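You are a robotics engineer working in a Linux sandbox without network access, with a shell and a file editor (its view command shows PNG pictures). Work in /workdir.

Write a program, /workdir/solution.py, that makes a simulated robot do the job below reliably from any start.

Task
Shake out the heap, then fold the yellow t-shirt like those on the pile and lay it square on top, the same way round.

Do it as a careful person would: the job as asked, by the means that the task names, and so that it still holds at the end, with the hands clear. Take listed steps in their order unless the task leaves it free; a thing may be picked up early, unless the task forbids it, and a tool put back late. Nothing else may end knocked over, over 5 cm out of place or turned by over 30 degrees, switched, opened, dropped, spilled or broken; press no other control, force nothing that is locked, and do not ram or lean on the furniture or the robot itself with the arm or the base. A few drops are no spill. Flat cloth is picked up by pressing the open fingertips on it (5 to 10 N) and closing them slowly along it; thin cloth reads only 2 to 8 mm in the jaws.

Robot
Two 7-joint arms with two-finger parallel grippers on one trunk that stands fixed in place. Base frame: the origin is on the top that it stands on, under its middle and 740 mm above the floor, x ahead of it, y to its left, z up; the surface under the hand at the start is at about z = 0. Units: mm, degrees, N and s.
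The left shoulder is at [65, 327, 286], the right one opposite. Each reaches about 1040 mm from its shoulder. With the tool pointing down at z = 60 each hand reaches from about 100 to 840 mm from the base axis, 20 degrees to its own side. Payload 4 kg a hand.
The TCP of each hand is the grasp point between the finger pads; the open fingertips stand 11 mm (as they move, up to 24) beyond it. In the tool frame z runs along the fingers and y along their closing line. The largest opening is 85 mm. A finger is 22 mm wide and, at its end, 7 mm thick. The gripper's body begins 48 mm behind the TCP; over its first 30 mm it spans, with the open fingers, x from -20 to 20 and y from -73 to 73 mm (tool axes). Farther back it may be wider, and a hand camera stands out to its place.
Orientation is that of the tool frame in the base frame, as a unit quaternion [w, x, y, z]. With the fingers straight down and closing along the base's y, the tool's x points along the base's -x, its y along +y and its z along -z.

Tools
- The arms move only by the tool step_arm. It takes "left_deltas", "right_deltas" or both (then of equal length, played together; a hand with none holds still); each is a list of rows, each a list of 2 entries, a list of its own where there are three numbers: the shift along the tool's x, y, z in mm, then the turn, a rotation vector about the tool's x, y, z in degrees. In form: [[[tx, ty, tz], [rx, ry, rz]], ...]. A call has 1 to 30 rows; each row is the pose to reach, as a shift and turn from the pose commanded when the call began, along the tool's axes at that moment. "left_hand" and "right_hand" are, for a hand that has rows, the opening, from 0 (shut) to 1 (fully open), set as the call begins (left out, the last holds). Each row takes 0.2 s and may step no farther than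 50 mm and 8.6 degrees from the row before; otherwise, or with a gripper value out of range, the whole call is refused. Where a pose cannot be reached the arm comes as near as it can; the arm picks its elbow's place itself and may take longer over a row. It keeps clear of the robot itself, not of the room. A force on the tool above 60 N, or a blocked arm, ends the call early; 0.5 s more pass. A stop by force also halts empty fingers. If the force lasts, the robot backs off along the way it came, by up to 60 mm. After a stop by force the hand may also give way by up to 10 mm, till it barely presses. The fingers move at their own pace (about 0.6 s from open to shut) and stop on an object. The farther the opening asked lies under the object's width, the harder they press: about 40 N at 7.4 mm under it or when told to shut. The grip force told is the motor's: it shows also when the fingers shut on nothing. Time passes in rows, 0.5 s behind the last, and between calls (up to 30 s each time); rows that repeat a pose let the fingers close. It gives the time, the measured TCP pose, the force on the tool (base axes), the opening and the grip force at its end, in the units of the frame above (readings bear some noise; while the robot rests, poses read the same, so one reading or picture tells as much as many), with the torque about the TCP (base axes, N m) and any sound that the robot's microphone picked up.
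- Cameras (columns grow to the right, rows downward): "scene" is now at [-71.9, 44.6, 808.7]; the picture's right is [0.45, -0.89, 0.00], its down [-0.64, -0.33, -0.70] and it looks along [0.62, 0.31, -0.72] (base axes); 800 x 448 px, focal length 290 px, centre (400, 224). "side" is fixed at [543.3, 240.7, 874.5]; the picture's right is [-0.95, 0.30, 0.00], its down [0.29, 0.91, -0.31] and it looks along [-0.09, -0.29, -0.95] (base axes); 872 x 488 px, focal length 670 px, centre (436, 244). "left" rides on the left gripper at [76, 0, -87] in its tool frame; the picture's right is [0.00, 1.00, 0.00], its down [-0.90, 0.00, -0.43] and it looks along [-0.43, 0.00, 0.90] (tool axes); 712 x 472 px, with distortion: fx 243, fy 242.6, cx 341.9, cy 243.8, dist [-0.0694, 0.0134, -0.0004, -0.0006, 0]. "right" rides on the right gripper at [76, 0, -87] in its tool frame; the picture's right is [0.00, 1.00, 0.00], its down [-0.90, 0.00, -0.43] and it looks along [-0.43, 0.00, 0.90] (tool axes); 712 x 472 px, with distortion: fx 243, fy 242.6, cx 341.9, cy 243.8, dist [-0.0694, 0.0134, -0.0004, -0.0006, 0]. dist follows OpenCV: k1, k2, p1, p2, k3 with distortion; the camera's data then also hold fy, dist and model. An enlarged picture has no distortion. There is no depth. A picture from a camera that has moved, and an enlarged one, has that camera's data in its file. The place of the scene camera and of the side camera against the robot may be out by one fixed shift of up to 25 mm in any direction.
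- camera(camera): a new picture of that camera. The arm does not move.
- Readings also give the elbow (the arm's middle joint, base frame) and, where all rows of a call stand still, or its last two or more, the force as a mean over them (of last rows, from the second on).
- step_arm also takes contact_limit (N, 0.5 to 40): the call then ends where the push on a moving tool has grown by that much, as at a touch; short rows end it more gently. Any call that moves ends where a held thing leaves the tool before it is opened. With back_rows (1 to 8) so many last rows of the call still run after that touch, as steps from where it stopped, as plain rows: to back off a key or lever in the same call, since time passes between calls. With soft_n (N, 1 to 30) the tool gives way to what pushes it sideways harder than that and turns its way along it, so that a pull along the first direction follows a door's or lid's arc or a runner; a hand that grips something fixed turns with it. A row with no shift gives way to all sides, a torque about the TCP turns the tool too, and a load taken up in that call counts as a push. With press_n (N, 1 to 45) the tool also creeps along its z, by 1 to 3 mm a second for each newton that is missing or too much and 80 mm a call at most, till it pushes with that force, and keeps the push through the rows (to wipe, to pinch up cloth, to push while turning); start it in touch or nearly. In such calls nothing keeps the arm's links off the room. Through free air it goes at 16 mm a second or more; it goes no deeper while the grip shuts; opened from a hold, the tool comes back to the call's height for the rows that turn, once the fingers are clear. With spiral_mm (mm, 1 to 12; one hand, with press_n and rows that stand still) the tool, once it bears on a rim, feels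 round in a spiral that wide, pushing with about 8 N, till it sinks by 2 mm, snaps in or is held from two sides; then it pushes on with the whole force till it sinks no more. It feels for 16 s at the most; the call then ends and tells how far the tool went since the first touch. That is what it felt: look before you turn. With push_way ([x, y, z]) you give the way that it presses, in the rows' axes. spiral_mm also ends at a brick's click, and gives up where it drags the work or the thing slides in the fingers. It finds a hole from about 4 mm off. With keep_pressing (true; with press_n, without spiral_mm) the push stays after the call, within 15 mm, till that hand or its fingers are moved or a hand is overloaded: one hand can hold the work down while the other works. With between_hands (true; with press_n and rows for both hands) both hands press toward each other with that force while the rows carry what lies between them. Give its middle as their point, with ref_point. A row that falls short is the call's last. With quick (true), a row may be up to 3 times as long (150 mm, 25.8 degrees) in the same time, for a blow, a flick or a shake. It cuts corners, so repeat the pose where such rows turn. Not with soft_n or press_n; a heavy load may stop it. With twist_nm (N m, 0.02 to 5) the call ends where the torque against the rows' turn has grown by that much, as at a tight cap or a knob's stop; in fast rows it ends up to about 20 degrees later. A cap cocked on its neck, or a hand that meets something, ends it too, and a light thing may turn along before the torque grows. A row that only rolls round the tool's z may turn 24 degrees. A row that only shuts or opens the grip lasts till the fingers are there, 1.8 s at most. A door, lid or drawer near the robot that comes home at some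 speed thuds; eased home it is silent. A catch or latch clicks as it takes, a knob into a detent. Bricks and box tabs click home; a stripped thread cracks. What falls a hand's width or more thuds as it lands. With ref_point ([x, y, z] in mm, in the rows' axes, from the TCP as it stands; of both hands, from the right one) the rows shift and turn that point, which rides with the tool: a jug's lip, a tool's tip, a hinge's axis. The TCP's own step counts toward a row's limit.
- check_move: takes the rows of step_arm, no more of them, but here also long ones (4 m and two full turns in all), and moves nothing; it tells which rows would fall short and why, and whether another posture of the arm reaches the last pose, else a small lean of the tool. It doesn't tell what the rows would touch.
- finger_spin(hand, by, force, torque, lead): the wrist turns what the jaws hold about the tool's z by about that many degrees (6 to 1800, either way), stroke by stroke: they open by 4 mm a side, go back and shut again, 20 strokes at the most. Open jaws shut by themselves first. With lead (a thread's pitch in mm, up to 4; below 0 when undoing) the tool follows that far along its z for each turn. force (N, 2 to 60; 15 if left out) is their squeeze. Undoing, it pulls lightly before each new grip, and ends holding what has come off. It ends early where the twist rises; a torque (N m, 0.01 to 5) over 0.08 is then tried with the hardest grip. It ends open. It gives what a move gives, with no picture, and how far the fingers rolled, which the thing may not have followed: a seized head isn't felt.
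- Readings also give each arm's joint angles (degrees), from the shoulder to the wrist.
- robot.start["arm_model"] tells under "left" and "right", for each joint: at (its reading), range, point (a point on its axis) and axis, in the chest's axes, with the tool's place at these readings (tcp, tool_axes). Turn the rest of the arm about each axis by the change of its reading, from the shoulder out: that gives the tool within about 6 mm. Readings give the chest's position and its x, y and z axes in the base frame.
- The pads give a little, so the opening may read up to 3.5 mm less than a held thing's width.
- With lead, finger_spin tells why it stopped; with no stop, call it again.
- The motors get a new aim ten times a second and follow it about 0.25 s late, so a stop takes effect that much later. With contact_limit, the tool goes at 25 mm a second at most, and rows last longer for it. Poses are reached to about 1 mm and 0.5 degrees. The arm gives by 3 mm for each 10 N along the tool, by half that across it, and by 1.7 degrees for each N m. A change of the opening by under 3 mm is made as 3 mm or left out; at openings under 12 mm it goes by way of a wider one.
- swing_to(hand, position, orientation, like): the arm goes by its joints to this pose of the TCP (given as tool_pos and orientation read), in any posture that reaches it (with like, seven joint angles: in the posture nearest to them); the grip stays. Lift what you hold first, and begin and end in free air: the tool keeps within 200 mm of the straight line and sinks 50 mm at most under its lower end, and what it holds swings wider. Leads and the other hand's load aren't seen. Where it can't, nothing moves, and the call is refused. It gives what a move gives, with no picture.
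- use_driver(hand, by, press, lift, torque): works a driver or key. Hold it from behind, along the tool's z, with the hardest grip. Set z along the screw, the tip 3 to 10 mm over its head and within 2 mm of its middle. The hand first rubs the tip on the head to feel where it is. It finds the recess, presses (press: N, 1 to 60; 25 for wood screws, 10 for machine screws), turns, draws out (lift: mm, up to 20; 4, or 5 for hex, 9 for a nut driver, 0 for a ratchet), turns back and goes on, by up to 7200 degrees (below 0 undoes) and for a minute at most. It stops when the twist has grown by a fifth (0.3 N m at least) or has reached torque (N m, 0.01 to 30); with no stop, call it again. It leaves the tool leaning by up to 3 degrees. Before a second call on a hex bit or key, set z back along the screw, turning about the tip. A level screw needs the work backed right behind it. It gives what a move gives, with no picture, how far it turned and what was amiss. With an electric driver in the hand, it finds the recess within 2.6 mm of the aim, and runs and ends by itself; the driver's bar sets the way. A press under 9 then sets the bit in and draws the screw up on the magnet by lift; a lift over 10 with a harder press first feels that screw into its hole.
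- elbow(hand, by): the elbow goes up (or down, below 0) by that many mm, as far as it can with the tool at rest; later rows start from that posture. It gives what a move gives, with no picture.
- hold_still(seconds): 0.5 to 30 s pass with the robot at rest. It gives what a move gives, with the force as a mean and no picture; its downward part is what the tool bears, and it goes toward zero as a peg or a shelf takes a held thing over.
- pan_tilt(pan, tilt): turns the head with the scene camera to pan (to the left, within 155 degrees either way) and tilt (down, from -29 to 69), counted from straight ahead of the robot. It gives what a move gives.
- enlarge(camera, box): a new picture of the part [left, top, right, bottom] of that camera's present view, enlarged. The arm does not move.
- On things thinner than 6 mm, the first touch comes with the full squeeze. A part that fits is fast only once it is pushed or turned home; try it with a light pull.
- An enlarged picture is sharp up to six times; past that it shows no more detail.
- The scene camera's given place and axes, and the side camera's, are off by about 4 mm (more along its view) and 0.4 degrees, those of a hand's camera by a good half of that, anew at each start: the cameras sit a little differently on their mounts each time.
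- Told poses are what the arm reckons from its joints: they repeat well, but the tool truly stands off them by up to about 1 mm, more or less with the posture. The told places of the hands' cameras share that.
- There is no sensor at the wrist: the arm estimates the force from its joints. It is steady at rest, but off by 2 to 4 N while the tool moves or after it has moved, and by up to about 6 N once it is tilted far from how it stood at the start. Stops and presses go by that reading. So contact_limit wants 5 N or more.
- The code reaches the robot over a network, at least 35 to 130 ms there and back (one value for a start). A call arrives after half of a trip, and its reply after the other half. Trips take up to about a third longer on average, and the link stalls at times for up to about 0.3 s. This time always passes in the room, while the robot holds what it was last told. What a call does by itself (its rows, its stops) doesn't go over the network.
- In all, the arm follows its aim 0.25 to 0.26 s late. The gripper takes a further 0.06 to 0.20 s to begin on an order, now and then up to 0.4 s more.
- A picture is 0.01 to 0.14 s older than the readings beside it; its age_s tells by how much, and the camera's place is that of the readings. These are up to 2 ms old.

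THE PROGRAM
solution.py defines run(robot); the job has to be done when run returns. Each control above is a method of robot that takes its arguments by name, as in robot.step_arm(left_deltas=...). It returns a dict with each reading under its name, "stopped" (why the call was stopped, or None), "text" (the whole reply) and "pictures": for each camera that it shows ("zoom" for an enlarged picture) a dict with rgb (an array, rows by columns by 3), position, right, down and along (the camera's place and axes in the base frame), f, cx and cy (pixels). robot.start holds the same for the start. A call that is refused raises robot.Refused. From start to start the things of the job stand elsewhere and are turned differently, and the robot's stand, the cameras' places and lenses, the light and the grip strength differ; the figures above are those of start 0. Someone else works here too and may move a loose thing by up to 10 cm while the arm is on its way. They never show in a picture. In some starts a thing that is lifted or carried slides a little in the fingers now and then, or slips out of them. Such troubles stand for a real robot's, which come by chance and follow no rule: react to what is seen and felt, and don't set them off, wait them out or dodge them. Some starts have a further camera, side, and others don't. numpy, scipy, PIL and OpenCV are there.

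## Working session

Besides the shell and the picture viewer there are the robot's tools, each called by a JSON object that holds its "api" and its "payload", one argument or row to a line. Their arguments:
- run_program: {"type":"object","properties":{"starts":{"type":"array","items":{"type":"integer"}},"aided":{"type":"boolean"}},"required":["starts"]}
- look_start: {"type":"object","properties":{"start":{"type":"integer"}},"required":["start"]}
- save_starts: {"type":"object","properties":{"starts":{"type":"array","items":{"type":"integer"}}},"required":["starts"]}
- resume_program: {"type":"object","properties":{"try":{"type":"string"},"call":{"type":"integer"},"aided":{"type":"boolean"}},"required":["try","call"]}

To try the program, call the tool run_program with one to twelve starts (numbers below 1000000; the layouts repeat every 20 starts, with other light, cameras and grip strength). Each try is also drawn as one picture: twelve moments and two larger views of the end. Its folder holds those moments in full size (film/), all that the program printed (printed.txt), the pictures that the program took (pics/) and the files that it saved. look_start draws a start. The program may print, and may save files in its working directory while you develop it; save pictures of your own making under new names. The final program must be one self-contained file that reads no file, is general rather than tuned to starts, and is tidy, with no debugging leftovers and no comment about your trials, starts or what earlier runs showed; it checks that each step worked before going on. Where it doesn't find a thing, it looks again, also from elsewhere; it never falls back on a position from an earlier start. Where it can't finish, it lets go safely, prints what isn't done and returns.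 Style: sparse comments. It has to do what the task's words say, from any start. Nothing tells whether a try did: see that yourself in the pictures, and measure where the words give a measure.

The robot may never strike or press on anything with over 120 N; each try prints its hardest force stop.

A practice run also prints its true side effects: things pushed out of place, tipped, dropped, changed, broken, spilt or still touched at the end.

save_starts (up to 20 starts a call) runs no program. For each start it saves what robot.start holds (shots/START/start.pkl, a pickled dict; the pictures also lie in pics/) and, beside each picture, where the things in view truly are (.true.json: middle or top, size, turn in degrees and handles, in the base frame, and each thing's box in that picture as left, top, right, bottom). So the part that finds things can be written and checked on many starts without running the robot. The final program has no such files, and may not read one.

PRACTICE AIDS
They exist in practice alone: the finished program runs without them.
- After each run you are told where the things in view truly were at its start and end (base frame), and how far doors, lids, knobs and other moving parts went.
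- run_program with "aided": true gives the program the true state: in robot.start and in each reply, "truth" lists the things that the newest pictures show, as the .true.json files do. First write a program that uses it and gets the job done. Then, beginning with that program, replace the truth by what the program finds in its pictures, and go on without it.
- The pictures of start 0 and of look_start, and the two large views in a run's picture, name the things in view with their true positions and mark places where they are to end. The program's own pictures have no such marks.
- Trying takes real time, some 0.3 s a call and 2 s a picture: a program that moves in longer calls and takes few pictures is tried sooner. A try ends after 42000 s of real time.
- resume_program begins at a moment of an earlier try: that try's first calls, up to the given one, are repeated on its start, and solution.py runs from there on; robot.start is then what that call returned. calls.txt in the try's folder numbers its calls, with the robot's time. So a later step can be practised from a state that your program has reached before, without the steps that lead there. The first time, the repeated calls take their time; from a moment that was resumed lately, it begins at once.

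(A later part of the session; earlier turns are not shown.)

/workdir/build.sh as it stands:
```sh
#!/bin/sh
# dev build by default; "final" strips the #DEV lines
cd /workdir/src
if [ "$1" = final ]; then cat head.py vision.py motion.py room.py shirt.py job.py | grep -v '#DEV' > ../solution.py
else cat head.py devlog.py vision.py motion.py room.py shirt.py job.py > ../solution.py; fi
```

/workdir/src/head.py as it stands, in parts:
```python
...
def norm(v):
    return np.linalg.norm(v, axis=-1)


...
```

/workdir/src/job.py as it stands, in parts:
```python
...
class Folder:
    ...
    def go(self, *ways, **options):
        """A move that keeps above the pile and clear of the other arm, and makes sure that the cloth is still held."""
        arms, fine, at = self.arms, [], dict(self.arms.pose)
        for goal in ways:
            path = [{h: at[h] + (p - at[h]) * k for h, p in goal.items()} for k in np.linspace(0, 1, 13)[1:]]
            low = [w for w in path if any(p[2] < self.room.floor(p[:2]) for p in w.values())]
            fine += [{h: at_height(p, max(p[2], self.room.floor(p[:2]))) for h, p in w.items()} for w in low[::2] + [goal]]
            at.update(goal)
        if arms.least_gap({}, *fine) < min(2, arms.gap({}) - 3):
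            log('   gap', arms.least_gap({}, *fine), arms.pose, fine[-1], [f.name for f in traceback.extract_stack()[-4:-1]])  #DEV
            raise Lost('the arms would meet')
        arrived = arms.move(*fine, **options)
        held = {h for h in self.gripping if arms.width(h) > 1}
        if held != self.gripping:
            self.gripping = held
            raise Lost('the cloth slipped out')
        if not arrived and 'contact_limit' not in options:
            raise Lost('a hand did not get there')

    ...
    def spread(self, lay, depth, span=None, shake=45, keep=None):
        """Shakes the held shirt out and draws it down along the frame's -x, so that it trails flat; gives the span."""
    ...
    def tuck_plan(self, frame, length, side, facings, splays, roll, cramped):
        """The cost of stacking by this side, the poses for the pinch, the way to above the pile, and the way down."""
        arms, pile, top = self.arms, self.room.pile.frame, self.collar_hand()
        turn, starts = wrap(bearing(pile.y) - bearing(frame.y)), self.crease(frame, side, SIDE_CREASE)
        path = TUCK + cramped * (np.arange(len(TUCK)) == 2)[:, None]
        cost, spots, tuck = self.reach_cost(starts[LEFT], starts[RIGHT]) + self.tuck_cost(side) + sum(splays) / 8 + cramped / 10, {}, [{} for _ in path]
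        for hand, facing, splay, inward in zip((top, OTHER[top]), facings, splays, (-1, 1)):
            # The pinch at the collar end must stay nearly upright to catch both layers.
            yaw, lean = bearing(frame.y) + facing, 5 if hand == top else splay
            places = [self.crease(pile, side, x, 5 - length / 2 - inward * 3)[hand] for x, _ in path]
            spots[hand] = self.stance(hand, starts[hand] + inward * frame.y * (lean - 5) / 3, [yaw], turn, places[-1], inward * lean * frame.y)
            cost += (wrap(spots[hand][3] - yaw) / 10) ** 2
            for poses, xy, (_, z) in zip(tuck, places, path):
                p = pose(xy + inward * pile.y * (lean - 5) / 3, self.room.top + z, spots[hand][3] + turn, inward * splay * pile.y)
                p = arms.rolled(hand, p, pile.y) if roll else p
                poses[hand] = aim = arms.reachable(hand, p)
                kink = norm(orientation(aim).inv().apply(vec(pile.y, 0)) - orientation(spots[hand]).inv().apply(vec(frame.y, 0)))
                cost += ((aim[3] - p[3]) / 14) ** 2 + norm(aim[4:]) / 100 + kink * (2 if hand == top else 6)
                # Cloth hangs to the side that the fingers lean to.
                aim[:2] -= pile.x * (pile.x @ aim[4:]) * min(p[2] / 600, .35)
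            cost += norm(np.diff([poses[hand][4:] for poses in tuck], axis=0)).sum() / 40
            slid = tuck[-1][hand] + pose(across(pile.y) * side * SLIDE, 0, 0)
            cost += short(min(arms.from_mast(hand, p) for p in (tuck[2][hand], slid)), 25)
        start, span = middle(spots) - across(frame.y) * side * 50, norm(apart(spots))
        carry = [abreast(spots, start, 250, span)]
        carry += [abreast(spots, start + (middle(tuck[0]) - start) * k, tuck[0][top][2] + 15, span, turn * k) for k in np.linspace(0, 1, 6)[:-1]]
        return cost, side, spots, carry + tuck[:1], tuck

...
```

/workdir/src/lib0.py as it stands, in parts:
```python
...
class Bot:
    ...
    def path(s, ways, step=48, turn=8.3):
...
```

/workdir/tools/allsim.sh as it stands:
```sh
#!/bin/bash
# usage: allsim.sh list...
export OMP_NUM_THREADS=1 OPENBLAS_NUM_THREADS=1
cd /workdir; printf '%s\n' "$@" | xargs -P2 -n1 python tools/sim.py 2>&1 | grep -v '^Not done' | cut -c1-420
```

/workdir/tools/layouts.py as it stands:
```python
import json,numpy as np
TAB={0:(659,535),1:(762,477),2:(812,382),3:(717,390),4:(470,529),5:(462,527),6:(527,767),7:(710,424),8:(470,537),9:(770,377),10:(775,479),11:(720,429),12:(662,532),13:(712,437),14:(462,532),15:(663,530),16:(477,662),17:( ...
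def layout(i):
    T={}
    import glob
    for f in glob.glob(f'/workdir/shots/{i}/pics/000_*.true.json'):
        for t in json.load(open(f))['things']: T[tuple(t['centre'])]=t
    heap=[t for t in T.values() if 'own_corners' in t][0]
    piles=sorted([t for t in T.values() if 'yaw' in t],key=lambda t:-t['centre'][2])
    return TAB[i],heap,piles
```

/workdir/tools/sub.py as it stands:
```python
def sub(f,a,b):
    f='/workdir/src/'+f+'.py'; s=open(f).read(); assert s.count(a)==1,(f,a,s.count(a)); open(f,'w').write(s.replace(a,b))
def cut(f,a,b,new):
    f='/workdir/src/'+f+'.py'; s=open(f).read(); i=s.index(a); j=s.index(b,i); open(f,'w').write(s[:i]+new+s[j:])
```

View /tmp/s.png

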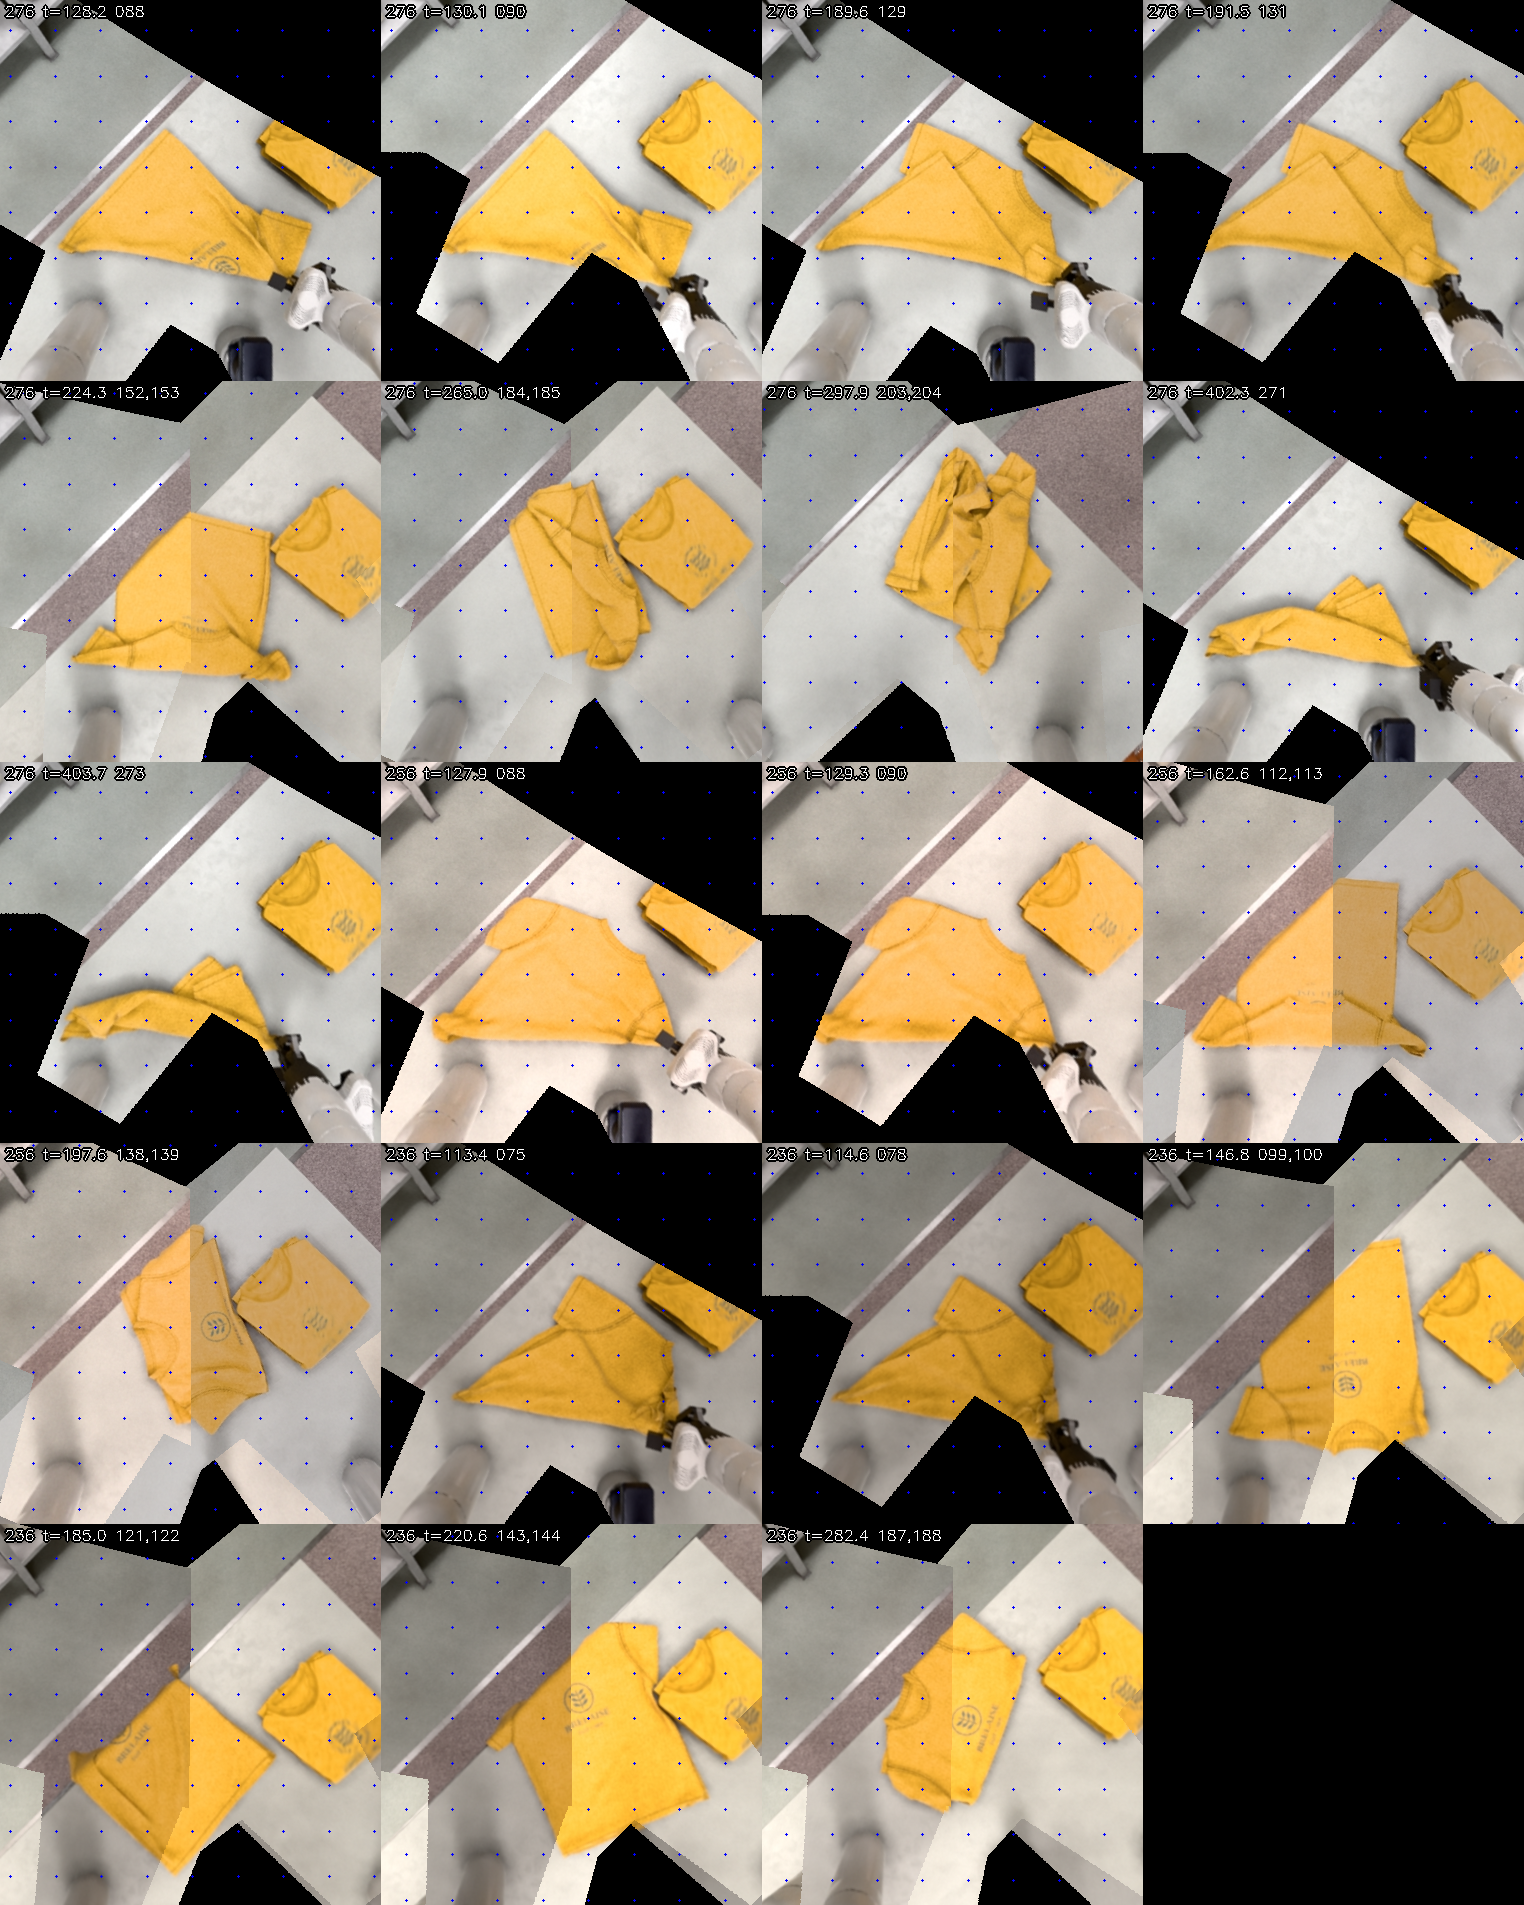

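```bash
cd /workdir; awk '/halve 0.3/,/halved/' runs/019_start276/log.txt | cut -c1-230; cat tools/shots.py; ls runs/019_start276/pics | sed -n '300,375p' | grep png | tr '\n' ' '
```

```text
   halve 0.3 17.4 20.4
  #127 t=226.8 take_pair/pinch 6 L[309. 296. 223.] F[ 1. -1. -0.] w38.5 q[  9.   2.  14. 123. -12.  61. -55.] R[265.  12. 222.] F[ 1. -1.  0.] w37.4 q[ 92.  20.  44. 103. -16.  63.  39.]  
  #128 t=228.1 settle/raise_elbow elbow R[265.  12. 223.] F[ 0. -1. -0.] w37.4 q[ 86.  19.  36. 103. -12.  62.  35.]  NOTE ['right hand out of reach, approached as far as the arm can: row 1']
  #129 t=229.9 take_pair/pinch 6 L[310. 296.  28.] F[1. 0. 1.] w38.5 q[ -4.  32.   1. 139. -36.  17. -27.] R[265.  13.  29.] F[ 1. -1.  2.] w38.1 q[ 75.  39.  23. 116. -29.  30.  50.]  
  #130 t=230.9 take_pair/pinch 2 L[310. 296.  26.] F[-0. -1.  4.] w38.5 q[ -4.  32.   0. 139. -36.  16. -27.] R[265.  13.  28.] F[ 0. -1.  6.] w38.1 q[ 74.  39.  22. 116. -29.  30.  50.]  
  #131 t=232.1 take_pair/pinch 3 L[310. 296.  27.] F[ 2. -2.  9.] w0.0 q[ -5.  32.   0. 139. -36.  17. -26.] R[264.  13.  29.] F[-2. -1.  9.] w3.5 q[ 76.  39.  23. 116. -29.  30.  49.]  
  #132 t=233.1 take_pair/pinch 1 L[308. 296.  33.] F[ 1.  0. -2.] w0.0 q[ -4.  31.   2. 139. -35.  19. -27.] R[264.  12.  35.] F[-1. -0. -1.] w3.5 q[ 76.  38.  23. 116. -28.  31.  49.] STOP stopped in row 1 (left hand): the held t
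  #133 t=234.1 take_pair/pinch 2 L[309. 296.  84.] F[ 0. -0.  0.] w0.0 q[  4.  21.  10. 137. -27.  30. -36.]  
  #134 t=235.4 take_pair/pinch 1 L[309. 288. 111.] F[ 1. -2. -2.] w38.1 q[  8.  16.  13. 134. -22.  37. -43.]  
  #135 t=236.6 take_pair/pinch 3 L[309. 287.  28.] F[ 0. -2.  1.] w38.1 q[ -2.  32.   1. 139. -37.  18. -26.]  
  #136 t=237.7 take_pair/pinch 2 L[307. 288.  26.] F[ 1. -2.  2.] w38.1 q[ -4.  32.  -0. 140. -39.  16. -25.]  
  #137 t=238.8 take_pair/pinch 3 L[310. 288.  28.] F[ 2.  0. 13.] w3.8 q[ -1.  32.   2. 138. -37.  18. -27.]  
  #138 t=239.6 take_pair/pinch 1 L[306. 289.  34.] F[ 2. -2. -4.] w3.8 q[ -0.  31.   3. 139. -36.  20. -28.]  
  #139 t=243.3 spread/carry 13 L[502. 143. 310.] F[0. 1. 0.] w3.8 q[ 35.  25.  20.  75.  -9.  82. -20.] R[239.  47. 310.] F[ 1. -1. -0.] w3.5 q[100.  18.  47.  90. -13.  77. -31.]  
  #140 t=244.7 carry/raise_elbow elbow R[239.  47. 310.] F[0. 1. 1.] w3.5 q[ 90.  16.  33.  90.  -8.  76. -36.]  NOTE ['right hand out of reach, approached as far as the arm can: row 1']
  #141 t=248.1 spread/shake 14 L[502. 144. 310.] F[-1.  0. -3.] w3.8 q[ 34.  25.  19.  75.  -8.  82. -21.] R[239.  48. 310.] F[ 1. -0. -1.] w3.5 q[ 89.  16.  32.  90.  -8.  76. -36.]  
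  #142 camera side truth [[246, -36, 70], [555, 103, 77], [532, 150, 137], [175, 55, 144]] [327, 100, 272] 0.24 299.0 C [[553, 93, 89], [542, 168, 162], [159, 53, 204], [246, -36, 70]]
span 280
  #143 t=250.2 halve/spread 3 L[454. 281. 275.] F[-1. -2. -0.] w3.8 q[23. 15. 21. 96. -6. 71. -5.] R[188. 184. 275.] F[ 0. -0. -1.] w3.5 q[ 92.  33.  29.  70. -14.  80. -45.]  
  #144 t=253.4 halve/spread 9 L[551.   9.  67.] F[ 1.  1. -0.] w3.8 q[ 41.  52.  16.  73. -15.  59. -27.] R[286. -87.  67.] F[-0.  0. -1.] w3.5 q[ 64.  28.  22. 128. -22.  27.  -5.]  
  #145 camera side truth [[194, 91, 2], [502, 182, -33], [547, 143, -16], [181, 14, 11]] [376, -40, 44] 0.44 57.0 C [[575, 8, 48], [506, 189, -27], [194, 91, 2], [250, -99, 30]]
  #146 t=254.8 spread/release 1 L[552.   8.  66.] F[ 0. -1. -1.] w36.0 q[ 41.  52.  16.  72. -15.  59. -27.] R[288. -88.  65.] F[ 0.  0. -1.] w35.7 q[ 63.  28.  22. 128. -22.  26.  -4.]  
  #147 t=256.8 spread/release 3 L[566. -31. 159.] F[-1.  2.  0.] w36.0 q[ 43.  50.  18.  57. -15.  75. -31.] R[ 303. -128.  160.] F[-0. -1. -0.] w35.7 q[ 64.  13.  29. 124.  -9.  43.  -9.]  
  #148 t=259.8 measure_pile/view_pile 8 L[434. 501. 354.] F[-1. -0. -2.] w36.0 q[ 2. 14. 36. 83. -8. 85.  9.]  
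  #149 t=261.0 measure_pile/view_pile 3 R[ 324. -142.  364.] F[ 2.  0. -1.] w85.0 q[ 70. -10.  29. 105.   6.  71.  -8.]  
  #150 camera right truth [[194, 91, 2], [501, 182, -33], [547, 143, -17], [181, 13, 11]] [384, -39, 34] 0.46 40.0 C [[578, 3, 27], [506, 189, -28], [194, 91, 2], [257, -117, 17]]
  #151 t=263.1 measure_pile/view_pile 3 R[ 472. -270.  363.] F[ 0. -1. -1.] w85.0 q[51.  6. 49. 93. -6. 71.  6.]  
  #152 camera right truth [[194, 91, 2], [501, 182, -33], [547, 143, -17], [181, 13, 11]] [384, -39, 34] 0.46 40.0 C [[578, 3, 27], [506, 189, -28], [194, 91, 2], [257, -117, 17]]
pile now [ 438. -179.] 44.3 [221. 223.] 38.0
  #153 t=265.0 look/view 5 L[334. 207. 424.] F[ 1.  1. -1.] w85.0 q[ 29. -11.   4.  96.   1.  83.  -1.] R[ 341. -111.  425.] F[ 1. -0. -0.] w85.0 q[68. -4. 28. 90.  2. 82. -2.]  
  #154 camera left truth [[194, 91, 2], [501, 182, -33], [547, 143, -17], [181, 13, 11]] [384, -39, 34] 0.46 40.0 C [[578, 3, 27], [506, 189, -28], [194, 91, 2], [257, -117, 17]]
  #155 camera right truth [[194, 91, 2], [501, 182, -33], [547, 143, -17], [181, 13, 11]] [384, -39, 34] 0.46 40.0 C [[578, 3, 27], [506, 189, -28], [194, 91, 2], [257, -117, 17]]
   sight 8 [386.  54.]
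   ink 456
   neck 3.1
   halved [412. -64.] 115 length 225 skew 0 mark 24.0 [0.0, 0.05, 0.0, 0.057, 0.076]
"shots.py out tagregex cols size run...: pictures before SHOT/stack lines, as top views in the pile's frame (held side left)"
import sys,re,glob,cv2,numpy as np; sys.path[:0]=['/workdir','/workdir/tools']
import solution as S; from tops import pic; from sheet import sheet; from looks import index
ims=[];lab=[]; W=int(sys.argv[4])
for a in sys.argv[5:]:
    L,P=index(a); last=None; got=[]
    for i,l in enumerate(L):
        if i in P: last=P[i]
        m=re.match(r'pile now \[\s*(\S+)\s+(\S+)\] (\S+)',l)
        if m: c=(float(m[1]),float(m[2])); hd=float(m[3])
        if re.match(sys.argv[2],l):
            g=S.Grid(c,175,350/W,hd-90); p=pic(a,last); im=np.ascontiguousarray(S.sample(p,g.at(60))[0][::-1,:,::-1])
            got.append((a[9:]+' '+' '.join(l.split()[1:4]),im))
    if 'SHOT' in sys.argv[2]: got.sort(key=lambda x:x[0].split()[1])
    ims+=[g[1] for g in got]; lab+=[g[0] for g in got]
cv2.imwrite(sys.argv[1],sheet(ims,int(sys.argv[3]),W,lab))
```

```bash
cd /workdir; grep -n "np.diff(\[poses" src/job.py; grep -n "self.span() if left.flat" src/job.py; for r in runs/018_*; do echo "$r $(grep -E '^stack|LOST' $r/log.txt | cut -c1-90 | tr '\n' ';') $(tail -1 $r/calls.txt | cut -c1-40)"; done
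```

```text
487:            cost += norm(np.diff([poses[hand][4:] for poses in tuck], axis=0)).sum() / 40
594:        span = self.spread(lay, depth, self.span() if left.flat and right.flat else None)
runs/018_start240 LOST the cloth slipped out;stack [-7. -2.] 1.8 [219. 229.] 62.0 mark [  1. -49.] out 8; 185 309.3 s step_arm
runs/018_start243 stack [ 2. -9.] -2.7 [197. 221.] 84.0 mark [-12. -44.] out 7; 168 295.7 s step_arm
runs/018_start244 stack [-1.  7.] -0.6 [200. 239.] 66.0 mark [-16. -52.] out 13; 144 235.9 s step_arm
runs/018_start245 LOST no end of the shirt lies within reach;stack [-5.  3.] -0.1 [205. 234.] 68.0 mark [ -6. -55.] out 7; 309 490.2 s step_arm
runs/018_start247 LOST no end of the shirt lies within reach; 270 454.5 s step_arm
runs/018_start248 stack [-3.  6.] -1.2 [197. 238.] 68.0 mark [-14. -46.] out 14; 216 374.1 s step_arm
runs/018_start249 stack [-0.  0.] 1.9 [215. 235.] 58.0 mark [-18. -40.] out 14; 145 244.9 s step_arm
runs/018_start250 stack [-0.  5.] 0.4 [225. 235.] 60.0 mark [ -5. -54.] out 9; 181 301.4 s step_arm
runs/018_start254 stack [ 1. -0.] 0.5 [211. 238.] 58.0 mark [-19. -44.] out 8; 144 243.3 s step_arm
runs/018_start256 stack [2. 4.] 0.3 [215. 228.] 60.0 mark [-14. -47.] out 11; 146 246.3 s step_arm
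runs/018_start257 stack [-1. -5.] 2.2 [200. 235.] 64.0 mark [  5. -58.] out 9; 237 422.7 s step_arm
runs/018_start258 stack [2. 1.] -0.3 [220. 234.] 60.0 mark [-12. -42.] out 12; 145 241.1 s step_arm
```

```bash
cd /workdir; python - <<'E'
import sys; sys.path.insert(0,'tools')
from sub import *
sub('job','''        span = self.spread(lay, depth, self.span() if left.flat and right.flat else None)
''','''        taut = left.flat and right.flat and self.span() > norm(left.point - right.point) - 30
        span = self.spread(lay, depth, self.span() if taut else None)
''')
E
./build.sh; tools/allsim.sh 2 4 5 8 14 17 19 9; for i in 2 4 5 8 14 17 19 9; do echo -n "$i "; grep -E "   stack|kinks" /tmp/m$i/log.txt | sed 's/array//g; s/\.,/,/g; s/  */ /g' | cut -c1-260 | sed 's/\] \[.*|.*//' | tr '\n' ' '; echo; done
```

```text
2 DONE t 193 cpu 15 gap 63 sw 157 [] [(189, '\nleft fast 25'), (191, '\nleft fast 22')]
4 DONE t 196 cpu 15 gap 33 sw 78 [] [(31, '\nright fast 23'), (175, '\nleft fast 19')]
5 DONE t 192 cpu 14 gap 33 sw 100 [] [(31, '\nright fast 25'), (191, '\nleft fast 20')]
8 DONE t 338 cpu 22 gap 21 sw 150 [] [(30, '\nright fast 19'), (149, '\nleft fast 21'), (186, '\nleft fast 18'), (236, '\nleft HITS at [207.  57.  39.]'), (238, '\nrow 0 close: arms 262 mast -7'), (334, '\nleft fast 27')]
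14 DONE t 193 cpu 15 gap 28 sw 50 [] [(30, '\nright fast 19')]
17 DONE t 252 cpu 16 gap 34 sw 108 [] [(30, '\nright fast 18'), (251, '\nleft fast 26')]
19 DONE t 403 cpu 21 gap 33 sw 76 [] [(361, '\nleft fast 18')]
9 DONE t 248 cpu 14 gap 55 sw 63 [] [(25, '\nright fast 21')]
2  stack 14.9 side 1 gap 43 mast [236, 111, 236, 114  kinks left (([-5, -8, -8, -8, -8, -8, -8.]), ([-0, -0, -0, -0, -0, -0.])) (([17, 17, 17, 17, 17, 17, 17.]), ([36, 42, 69, 43, 19, 14.])) z 215.0 
4  stack 39.8 side -1 gap 26 mast [57, 23, 220, 164  kinks left (([-5, -8, -8, -8, 6, 6, 1.]), ([ 0, 0, 0, -1, -11, -10.])) (([6, 7, 7, 7, 7, 7, 7.]), ([-0, -0, -0, -0, -0, -0.])) z 215.00000000000003 
5  stack 14.7 side 1 gap 26 mast [228, 202, 47, 83  kinks left (([-5, -8, -8, -8, -0, 15, 12.]), ([ 0, 0, 0, -3, 6, 10.])) (([17, 17, 17, 17, 17, 17, 17.]), ([-0, -0, -0, -0, -0, -0.])) z 215.0 
8  stack 18.3 side 1 gap 12 mast [188, 183, 51, 101  kinks left (([-5, -8, -8, -8, 5, 21, 15.]), ([ 0, 0, 0, -7, 11, 15.])) (([17, 17, 17, 17, 17, 17, 17.]), ([-0, -0, -0, -0, -0, -0.])) z 215.0 
14  stack 24.9 side -1 gap 19 mast [33, 169, 205, 192  kinks left (([-5, -8, -8, -8, -4, 17, 16.]), ([-0, -0, -0, 3, -2, -7.])) (([17, 18, 17, 17, 17, 17, 17.]), ([6, 0, 0, 0, 0, 0.])) z 243.00000000000003 
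17  stack 15.4 side 1 gap 21 mast [221, 176, 28, 133  kinks left (([-5, -8, -8, -8, 2, 8, 4.]), ([ 0, 0, 0, -1, 9, 9.])) (([7, 7, 7, 7, 7, 7, 7.]), ([-0, -0, -0, -0, -0, -0.])) z 215.0 
19  stack 18.3 side -1 gap 46 mast [228, 89, 236, 100  kinks left (([-5, -8, -8, -8, -8, -8, -8.]), ([3, 0, 0, 0, 0, 0.])) (([17, 17, 17, 17, 17, 17, 17.]), ([63, 35, 8, 16, 31, 37.])) z 215.0 
9  stack 10.8 side 1 gap 34 mast [236, 102, 236, 105  kinks left (([-5, -8, -8, -8, -8, -8, -8.]), ([-0, -0, -0, -0, -0, -0.])) (([7, 7, 7, 7, 7, 7, 7.]), ([33, 37, 59, 37, 14, 8.])) z 215.0 
```

```bash
cd /workdir; grep -h -E "^pile now|   stack " runs/018_start{244,245,248,254,257}/log.txt | cut -c1-330; grep -n -B8 -A6 -E "^  #23[5-8] " /tmp/m8/log.txt | cut -c1-250 | head -50; grep -v '^  #' /tmp/m8/log.txt | grep -v -E "sight|ink|neck" | cut -c1-200
```

```text
pile now [188. 130.] 105.1 [200. 225.] 34.0
   stack 29.6 side -1 gap 24 mast [78, 20, 213, 150] [408.   7.   0. -39.   4.  -3.] [ 544. -101.    0.  -39.   -4.    3.] | [ 59. 172. 252. -75.   2.  -8.] [105.   4. 252. -75.  -2.   8.] | [254. 225.  60. -75.  -8.  -2.] [299.  57.  60. -75.  -2.   8.]
pile now [219. 150.] 127.4 [201. 225.] 36.0
   stack 11.3 side -1 gap 24 mast [70, 114, 236, 182] [480. -10.   0. -69.   2.  -5.] [ 541. -173.    0.  -69.   -2.    5.] | [ 81. 145. 254. -53.   5.  -6.] [186.   6. 254. -53.  -5.   6.] | [242. 268.  62. -53. -14. -21.] [346. 129.  62. -53.  -5.   6.]
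pile now [213. 199.] 134.6 [200. 225.] 34.0
   stack 13.3 side -1 gap 29 mast [96, 139, 236, 186] [407.  19.   0. -39.   4.  -3.] [542. -89.   0. -39.  -4.   3.] | [ 80. 173. 252. -45.  13. -13.] [202.  49. 252. -45. -13.  13.] | [225. 317.  60. -45.  -9. -34.] [345. 190.  60. -45. -13.  13.]
pile now [217. 143.] 139.8 [202. 224.] 30.0
   stack 14.5 side -1 gap 21 mast [36, 158, 236, 178] [447.  18.   0. -49.   3.  -4.] [ 561. -113.    0.  -49.   -3.    4.] | [ 86. 106. 253. -40.   6.  -5.] [219.  -7. 253. -40.  -6.   5.] | [218. 262.  61. -40. -18. -33.] [348. 147.  61. -40.  -6.   5.]
pile now [222. 154.] 138.6 [204. 232.] 28.0
   stack 11.9 side -1 gap 20 mast [49, 157, 236, 177] [402.  15.   0. -39.   4.  -3.] [538. -94.   0. -39.  -4.   3.] | [ 90. 119. 251. -41.   6.  -5.] [221.   4. 251. -41.  -6.   5.] | [226. 272.  59. -41. -16. -30.] [354. 155.  59. -41.  -6.   5.]
pile [214. 202.] 137 [201. 229.] 36.0 table [470. 266. 696. 536.] 45.0
      mock miss left [590. 211. 450.]
felt [214. 202.  41.] [0. 0. 0.]
      mock grip right [41. 84.] 1 face -1.0
plan tail right right 0.0 [ 210. -410.] 60
      mock grip right [-252.  360.] 1 face 1.0
plan tail right left 0.3 [480. 180.] -110
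      mock grip left [252. 360.] 1 face 1.0
plan tail left right 10.2 [ 670. -120.] 165
      mock grip right [-161.   20.] 1 face 1.0
plan ends right 7.9 [ 210. -220.] 5 1.0
span 503
shirt fit 0.98 [219. 379.] [-159.   19.] up False [245. 361.]e [-159.   19.]right
   pairs
plan tail right left 0.7 [480. 180.] -110
      mock grip left [135. 418.] 1 face 1.0
plan ends left 17.0 [ 270. -180.] 20 1.0
span 476
shirt fit 0.97 [147. 418.] [-159.   43.] up False [147. 418.]left
   pairs
      mock grip right [ 22. 231.] 10 face 1.0
plan tail right right 0.5 [640. 130.] -150
      mock grip right [-252.  360.] 1 face 1.0
plan tail right left 1.4 [640.  40.] -160
      mock grip left [161.  20.] 1 face 1.0
plan tail left right 12.6 [ 630. -180.] 155
      mock grip right [-252.  360.] 1 face 1.0
plan ends right 10.9 [ 230. -190.] 15 1.0
span 504
shirt fit 0.98 [129.  19.] [-213.  382.] up False [200. 387.] [245. 361.] [155.  21.]e [-213.  382.]right
   pairs 8.6[200. 387.][-213.  382.]1 9.0[245. 361.][-213.  382.]1
      mock grip left [198. 385.] 11 face -1.0
span 446
shirt fit 0.97 [200. 387.] [-213.  382.] up True [-155.   75.] [-245.  361.]e
   waist [0.0, 0.0, 0.82, 1.0, 0.0, 0.0]
   halve 0.0 6.8 9.1
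      mock grip left [143. 242.] 6 face 1.0
      mock grip right [-143.  242.] 8 face 1.0
span 280
pile now [214. 202.] 137.0 [201. 229.] 36.0
   halved [ 494. -173.] 145 length 242 skew 0 mark 49.0 [0.0, 0.0, 0.0, 0.0, -0.0]
   stack 18.3 side 1 gap 12 mast [188, 183, 51, 101] [ 275. -147.    0.  -35.    4.   -3.] [ 415. -244.    0.  -35.  -14.   10.] | [252. 362. 256. -43.   6.  -5.] [381. 242. 256. -43. -12.  12.] | [ 9
      mock grip left [-110.  440.] 8 face 1.0
      mock grip right [-110.  264.] 8 face 1.0
stack [0. 2.] -0.0 [200. 235.] 56.0 mark [ -2. -61.] out 1
```

```bash
cd /workdir; grep -n "HITS" tools/*.py | cut -c1-260; grep -E "^  #(23[2-9]|24[0-2]) " /tmp/m8/log.txt | cut -c1-250; awk '/   stack 18/,0' /tmp/m8/log.txt | cut -c1-220 | head -30
```

```text
tools/sim.py:100:                if s.pile.distance(tip[:2])<14 and tip[2]<40 or tip[2]<-6: txt+=f'\n{h} HITS at {tip}'
   stack 18.3 side 1 gap 12 mast [188, 183, 51, 101] [ 275. -147.    0.  -35.    4.   -3.] [ 415. -244.    0.  -35.  -14.   10.] | [252. 362. 256. -43.   6.  -5.] [381. 242. 256. -43. -12.  12.] | [ 94. 192.  61. -43.  -
   kinks left (array([-5., -8., -8., -8.,  5., 21., 15.]), array([ 0.,  0.,  0., -7., 11., 15.])) (array([17., 17., 17., 17., 17., 17., 17.]), array([-0., -0., -0., -0., -0., -0.])) z 215.0
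  #197 t=298.3 stack/pinch 4 L[ 273. -146.  224.] F[0. 0. 0.] w38.0 q[ 55.  31. -21.  82.  15.  65. -43.] R[ 420. -248.  223.] F[0. 0. 0.] w38.0 q[ 10.  23.   9.  97. -14.  75. -31.]  
  #198 t=299.8 stack/pinch 5 L[ 274. -146.   31.] F[0. 0. 0.] w38.0 q[ 58.  46. -15.  95.  22.  37. -51.] R[ 420. -248.   30.] F[0. 0. 0.] w38.0 q[  8.  42.   5. 109. -20.  45. -22.]  
  #199 t=300.7 stack/pinch 2 L[ 274. -146.   31.] F[0. 0. 0.] w38.0 q[ 58.  46. -15.  95.  22.  37. -51.] R[ 420. -248.   30.] F[0. 0. 0.] w38.0 q[  8.  42.   5. 109. -20.  45. -22.]  
  #200 t=301.6 stack/pinch 2 L[ 274. -146.   31.] F[0. 0. 0.] w38.0 q[ 58.  46. -15.  95.  22.  37. -51.] R[ 420. -248.   30.] F[0. 0. 0.] w38.0 q[  8.  42.   5. 109. -20.  45. -22.]  
  #201 t=302.5 stack/pinch 2 L[ 274. -146.   31.] F[0. 0. 0.] w38.0 q[ 58.  46. -15.  95.  22.  37. -51.] R[ 420. -248.   30.] F[0. 0. 0.] w38.0 q[  8.  42.   5. 109. -20.  45. -22.]  
  #202 t=303.4 stack/pinch 2 L[ 274. -146.   31.] F[0. 0. 0.] w38.0 q[ 58.  46. -15.  95.  22.  37. -51.] R[ 420. -248.   30.] F[0. 0. 0.] w38.0 q[  8.  42.   5. 109. -20.  45. -22.]  
      mock grip left [-110.  440.] 8 face 1.0
      mock grip right [-110.  264.] 8 face 1.0
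  #203 t=304.5 stack/pinch 3 L[ 274. -146.   31.] F[0. 0. 0.] w4.0 q[ 58.  46. -15.  95.  22.  37. -51.] R[ 420. -248.   30.] F[0. 0. 0.] w4.0 q[  8.  42.   5. 109. -20.  45. -22.]  
  #204 t=305.2 stack/pinch 1 L[ 274. -146.   37.] F[0. 0. 0.] w4.0 q[ 58.  46. -15.  95.  22.  38. -50.] R[ 420. -248.   36.] F[0. 0. 0.] w4.0 q[  8.  41.   6. 109. -20.  46. -22.]  
  #205 t=309.3 advance/stack 18 L[ 77. 179. 449.] F[0. 0. 0.] w4.0 q[ 47. -28. -17.  98.  -6. 101. -21.] R[213.  52. 449.] F[0. 0. 0.] w4.0 q[  53.   11.   -4.   71.  -16.   95. -101.]  
  #206 t=313.2 advance/stack 17 L[250. 364. 280.] F[0. 0. 0.] w4.0 q[ 58. -35.  42. 127.  20.  73.  18.] R[386. 237. 279.] F[0. 0. 0.] w4.0 q[ 52.  51.  -2.  35. -16.  92. -96.]  
  #207 t=316.3 advance/stack 13 L[ 94. 183.  84.] F[0. 0. 0.] w4.0 q[109.  26.  36. 140. -15.  41. -16.] R[229.  68.  85.] F[0. 0. 0.] w4.0 q[ 49.  34.  -8. 112. -22.  34. -81.]  
  #208 t=317.0 stack/release 1 L[ 94. 183.  84.] F[0. 0. 0.] w28.0 q[109.  26.  36. 140. -15.  41. -16.] R[229.  68.  85.] F[0. 0. 0.] w28.0 q[ 49.  34.  -8. 112. -22.  34. -81.]  
  #209 t=318.3 stack/release 4 L[ 74. 161. 175.] F[0. 0. 0.] w28.0 q[122.  12.  42. 129.  -6.  63. -32.] R[284. -24. 176.] F[0. 0. 0.] w28.0 q[ 35.  20.  -6. 111. -19.  52. -72.]  
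  #210 t=320.4 stack/pat 8 R[ 432. -503.  354.] F[0. 0. 0.] w28.0 q[-11.  13.  18.  83.  -4.  84.   5.]  
  #211 t=323.3 stack/pat 12 L[220.  84. 146.] F[0. 0. 0.] w30.000000000000004 q[ 83.  13.  31. 128. -10.  41.  88.]  
  #212 t=324.6 stack/pat 4 L[220.  84.  80.] F[0. 0. 0.] w30.000000000000004 q[ 76.  24.  24. 133. -21.  27.  99.]  
  #213 t=325.5 stack/pat 2 L[220.  84. 145.] F[0. 0. 0.] w30.000000000000004 q[ 84.  14.  32. 128. -11.  41.  89.]  
  #214 t=329.0 stack/pat 15 L[332. 204. 146.] F[0. 0. 0.] w30.000000000000004 q[ 82.  29.  80. 128. -38.  52. -26.]  
  #215 t=330.3 stack/pat 4 L[332. 204.  80.] F[0. 0. 0.] w30.000000000000004 q[ 71.  36.  66. 133. -52.  43. -14.]  
  #216 t=331.2 stack/pat 2 L[332. 204. 146.] F[0. 0. 0.] w30.000000000000004 q[ 82.  29.  79. 128. -37.  52. -27.]  
  #217 t=331.9 stacked/view_pile 1 R[ 432. -503.  354.] F[0. 0. 0.] w28.0 q[-11.  13.  18.  83.  -4.  84.   5.]  
  #218 t=334.4 stacked/view_pile 8 L[141. 115. 364.] F[0. 0. 0.] w85.0 q[166.  30. 139. 108. -21.  94.  44.]  NOTE ['left fast 27']
  #219 camera left
  #220 t=336.1 stacked/view_pile 6 L[296. 281. 364.] F[0. 0. 0.] w85.0 q[140.  17. 148. 107. -10.  86.  22.]  
  #221 camera left
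stack [0. 2.] -0.0 [200. 235.] 56.0 mark [ -2. -61.] out 1
```

```bash
cd /workdir; grep -E "^  #[0-9]+ t=2(2[5-9]|3[0-9]|4[0-5])" /tmp/m8/log.txt | cut -c1-250; grep -n "close" tools/sim.py | cut -c1-300
```

```text
  #149 t=227.1 spread/stretch 7 L[373. 131. 439.] F[0. 0. 0.] w4.0 q[44.  8. 15. 74. -2. 98. 44.] R[ 515. -397.  439.] F[0. 0. 0.] w4.0 q[  4.  22.  21.  56.  -8. 103. -60.] STOP touch 
  #150 t=230.6 spread/shake 15 L[379. 110. 439.] F[0. 0. 0.] w4.0 q[47. 10. 16. 71. -3. 99. 43.] R[ 509. -376.  439.] F[0. 0. 0.] w4.0 q[  7.  20.  22.  58.  -8. 103. -62.]  
  #151 t=231.9 spread/stretch 2 L[373. 131. 439.] F[0. 0. 0.] w4.0 q[46.  8. 17. 74. -2. 98. 45.] R[ 514. -397.  439.] F[0. 0. 0.] w4.0 q[  4.  22.  22.  56.  -8. 103. -59.] STOP touch 
  #152 t=233.2 spread_by_ends/spread 4 L[570. 162. 404.] F[0. 0. 0.] w4.0 q[ 27.  34.  22.  43. -12. 105.  63.] R[ 696. -325.  404.] F[0. 0. 0.] w4.0 q[  6.  41.  21.  30. -16.  99. -70.]  
  #153 t=236.9 spread_by_ends/spread 16 L[167.  46.  34.] F[0. 0. 0.] w4.0 q[ 75.  31.   8. 133. -15.  16.  20.] R[ 294. -427.   34.] F[0. 0. 0.] w4.0 q[-14.  30.  11. 139. -20.  16. -30.]  NOTE ['left HITS at [207.  57.  39.]']
  #154 t=237.6 spread/release 1 L[167.  46.  34.] F[0. 0. 0.] w36.0 q[ 75.  31.   8. 133. -15.  16.  20.]  
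  #155 t=238.7 spread/release 3 L[126.  35. 127.] F[0. 0. 0.] w36.0 q[ 93.  16.  19. 128.  -9.  37.   7.]  NOTE ['row 0 close: arms 262 mast -7']
  #156 t=240.2 look/view 5 L[297.  30. 423.] F[0. 0. 0.] w85.0 q[86. -0. 34. 87.  0. 82.  0.]  
  #158 t=241.5 look/view 4 L[ 409. -112.  423.] F[0. 0. 0.] w85.0 q[ 70.  29.  38.  52. -20.  92.  12.]  
  #160 t=243.4 settle/raise_elbow elbow L[ 409. -112.  424.] F[0. 0. 0.] w85.0 q[53. 27.  2. 51. -1. 90.  1.]  
  #161 t=245.5 take_pair/pinch 8 L[491. -54. 224.] F[0. 0. 0.] w38.0 q[ 37.  41. -10.  63.   7.  77.  72.]  
46:    def close(s,h,w):
88:            if h not in s.held: s.close(h,s.w[h])
103:            if (d<0 or m<0) and 'close' not in txt: txt+=f'\nrow {i} close: arms {d:.0f} mast {m:.0f}'
```

```bash
cd /workdir; python - <<'E'
import sys; sys.path.insert(0,'tools')
from sub import *
sub('job',"+ kink * (2 if hand == top else 6)","+ 6 * kink")
sub('job',"axis=0)).sum() / 40","axis=0)).sum() / 80")
sub('job',"for k in np.linspace(0, 1, 13)[1:]]","for k in np.linspace(0, 1, 25)[1:]]")
sub('job',"for w in low[::2] + [goal]]","for w in low[:-2:4] + [w for w in low[-1:] if w is not path[-1]] + [goal]]")
E
sed -n '/def go/,/arms.least_gap/p' src/job.py
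```

```text
    def go(self, *ways, **options):
        """A move that keeps above the pile and clear of the other arm, and makes sure that the cloth is still held."""
        arms, fine, at = self.arms, [], dict(self.arms.pose)
        for goal in ways:
            path = [{h: at[h] + (p - at[h]) * k for h, p in goal.items()} for k in np.linspace(0, 1, 25)[1:]]
            low = [w for w in path if any(p[2] < self.room.floor(p[:2]) for p in w.values())]
            fine += [{h: at_height(p, max(p[2], self.room.floor(p[:2]))) for h, p in w.items()} for w in low[:-2:4] + [w for w in low[-1:] if w is not path[-1]] + [goal]]
            at.update(goal)
        if arms.least_gap({}, *fine) < min(2, arms.gap({}) - 3):
```

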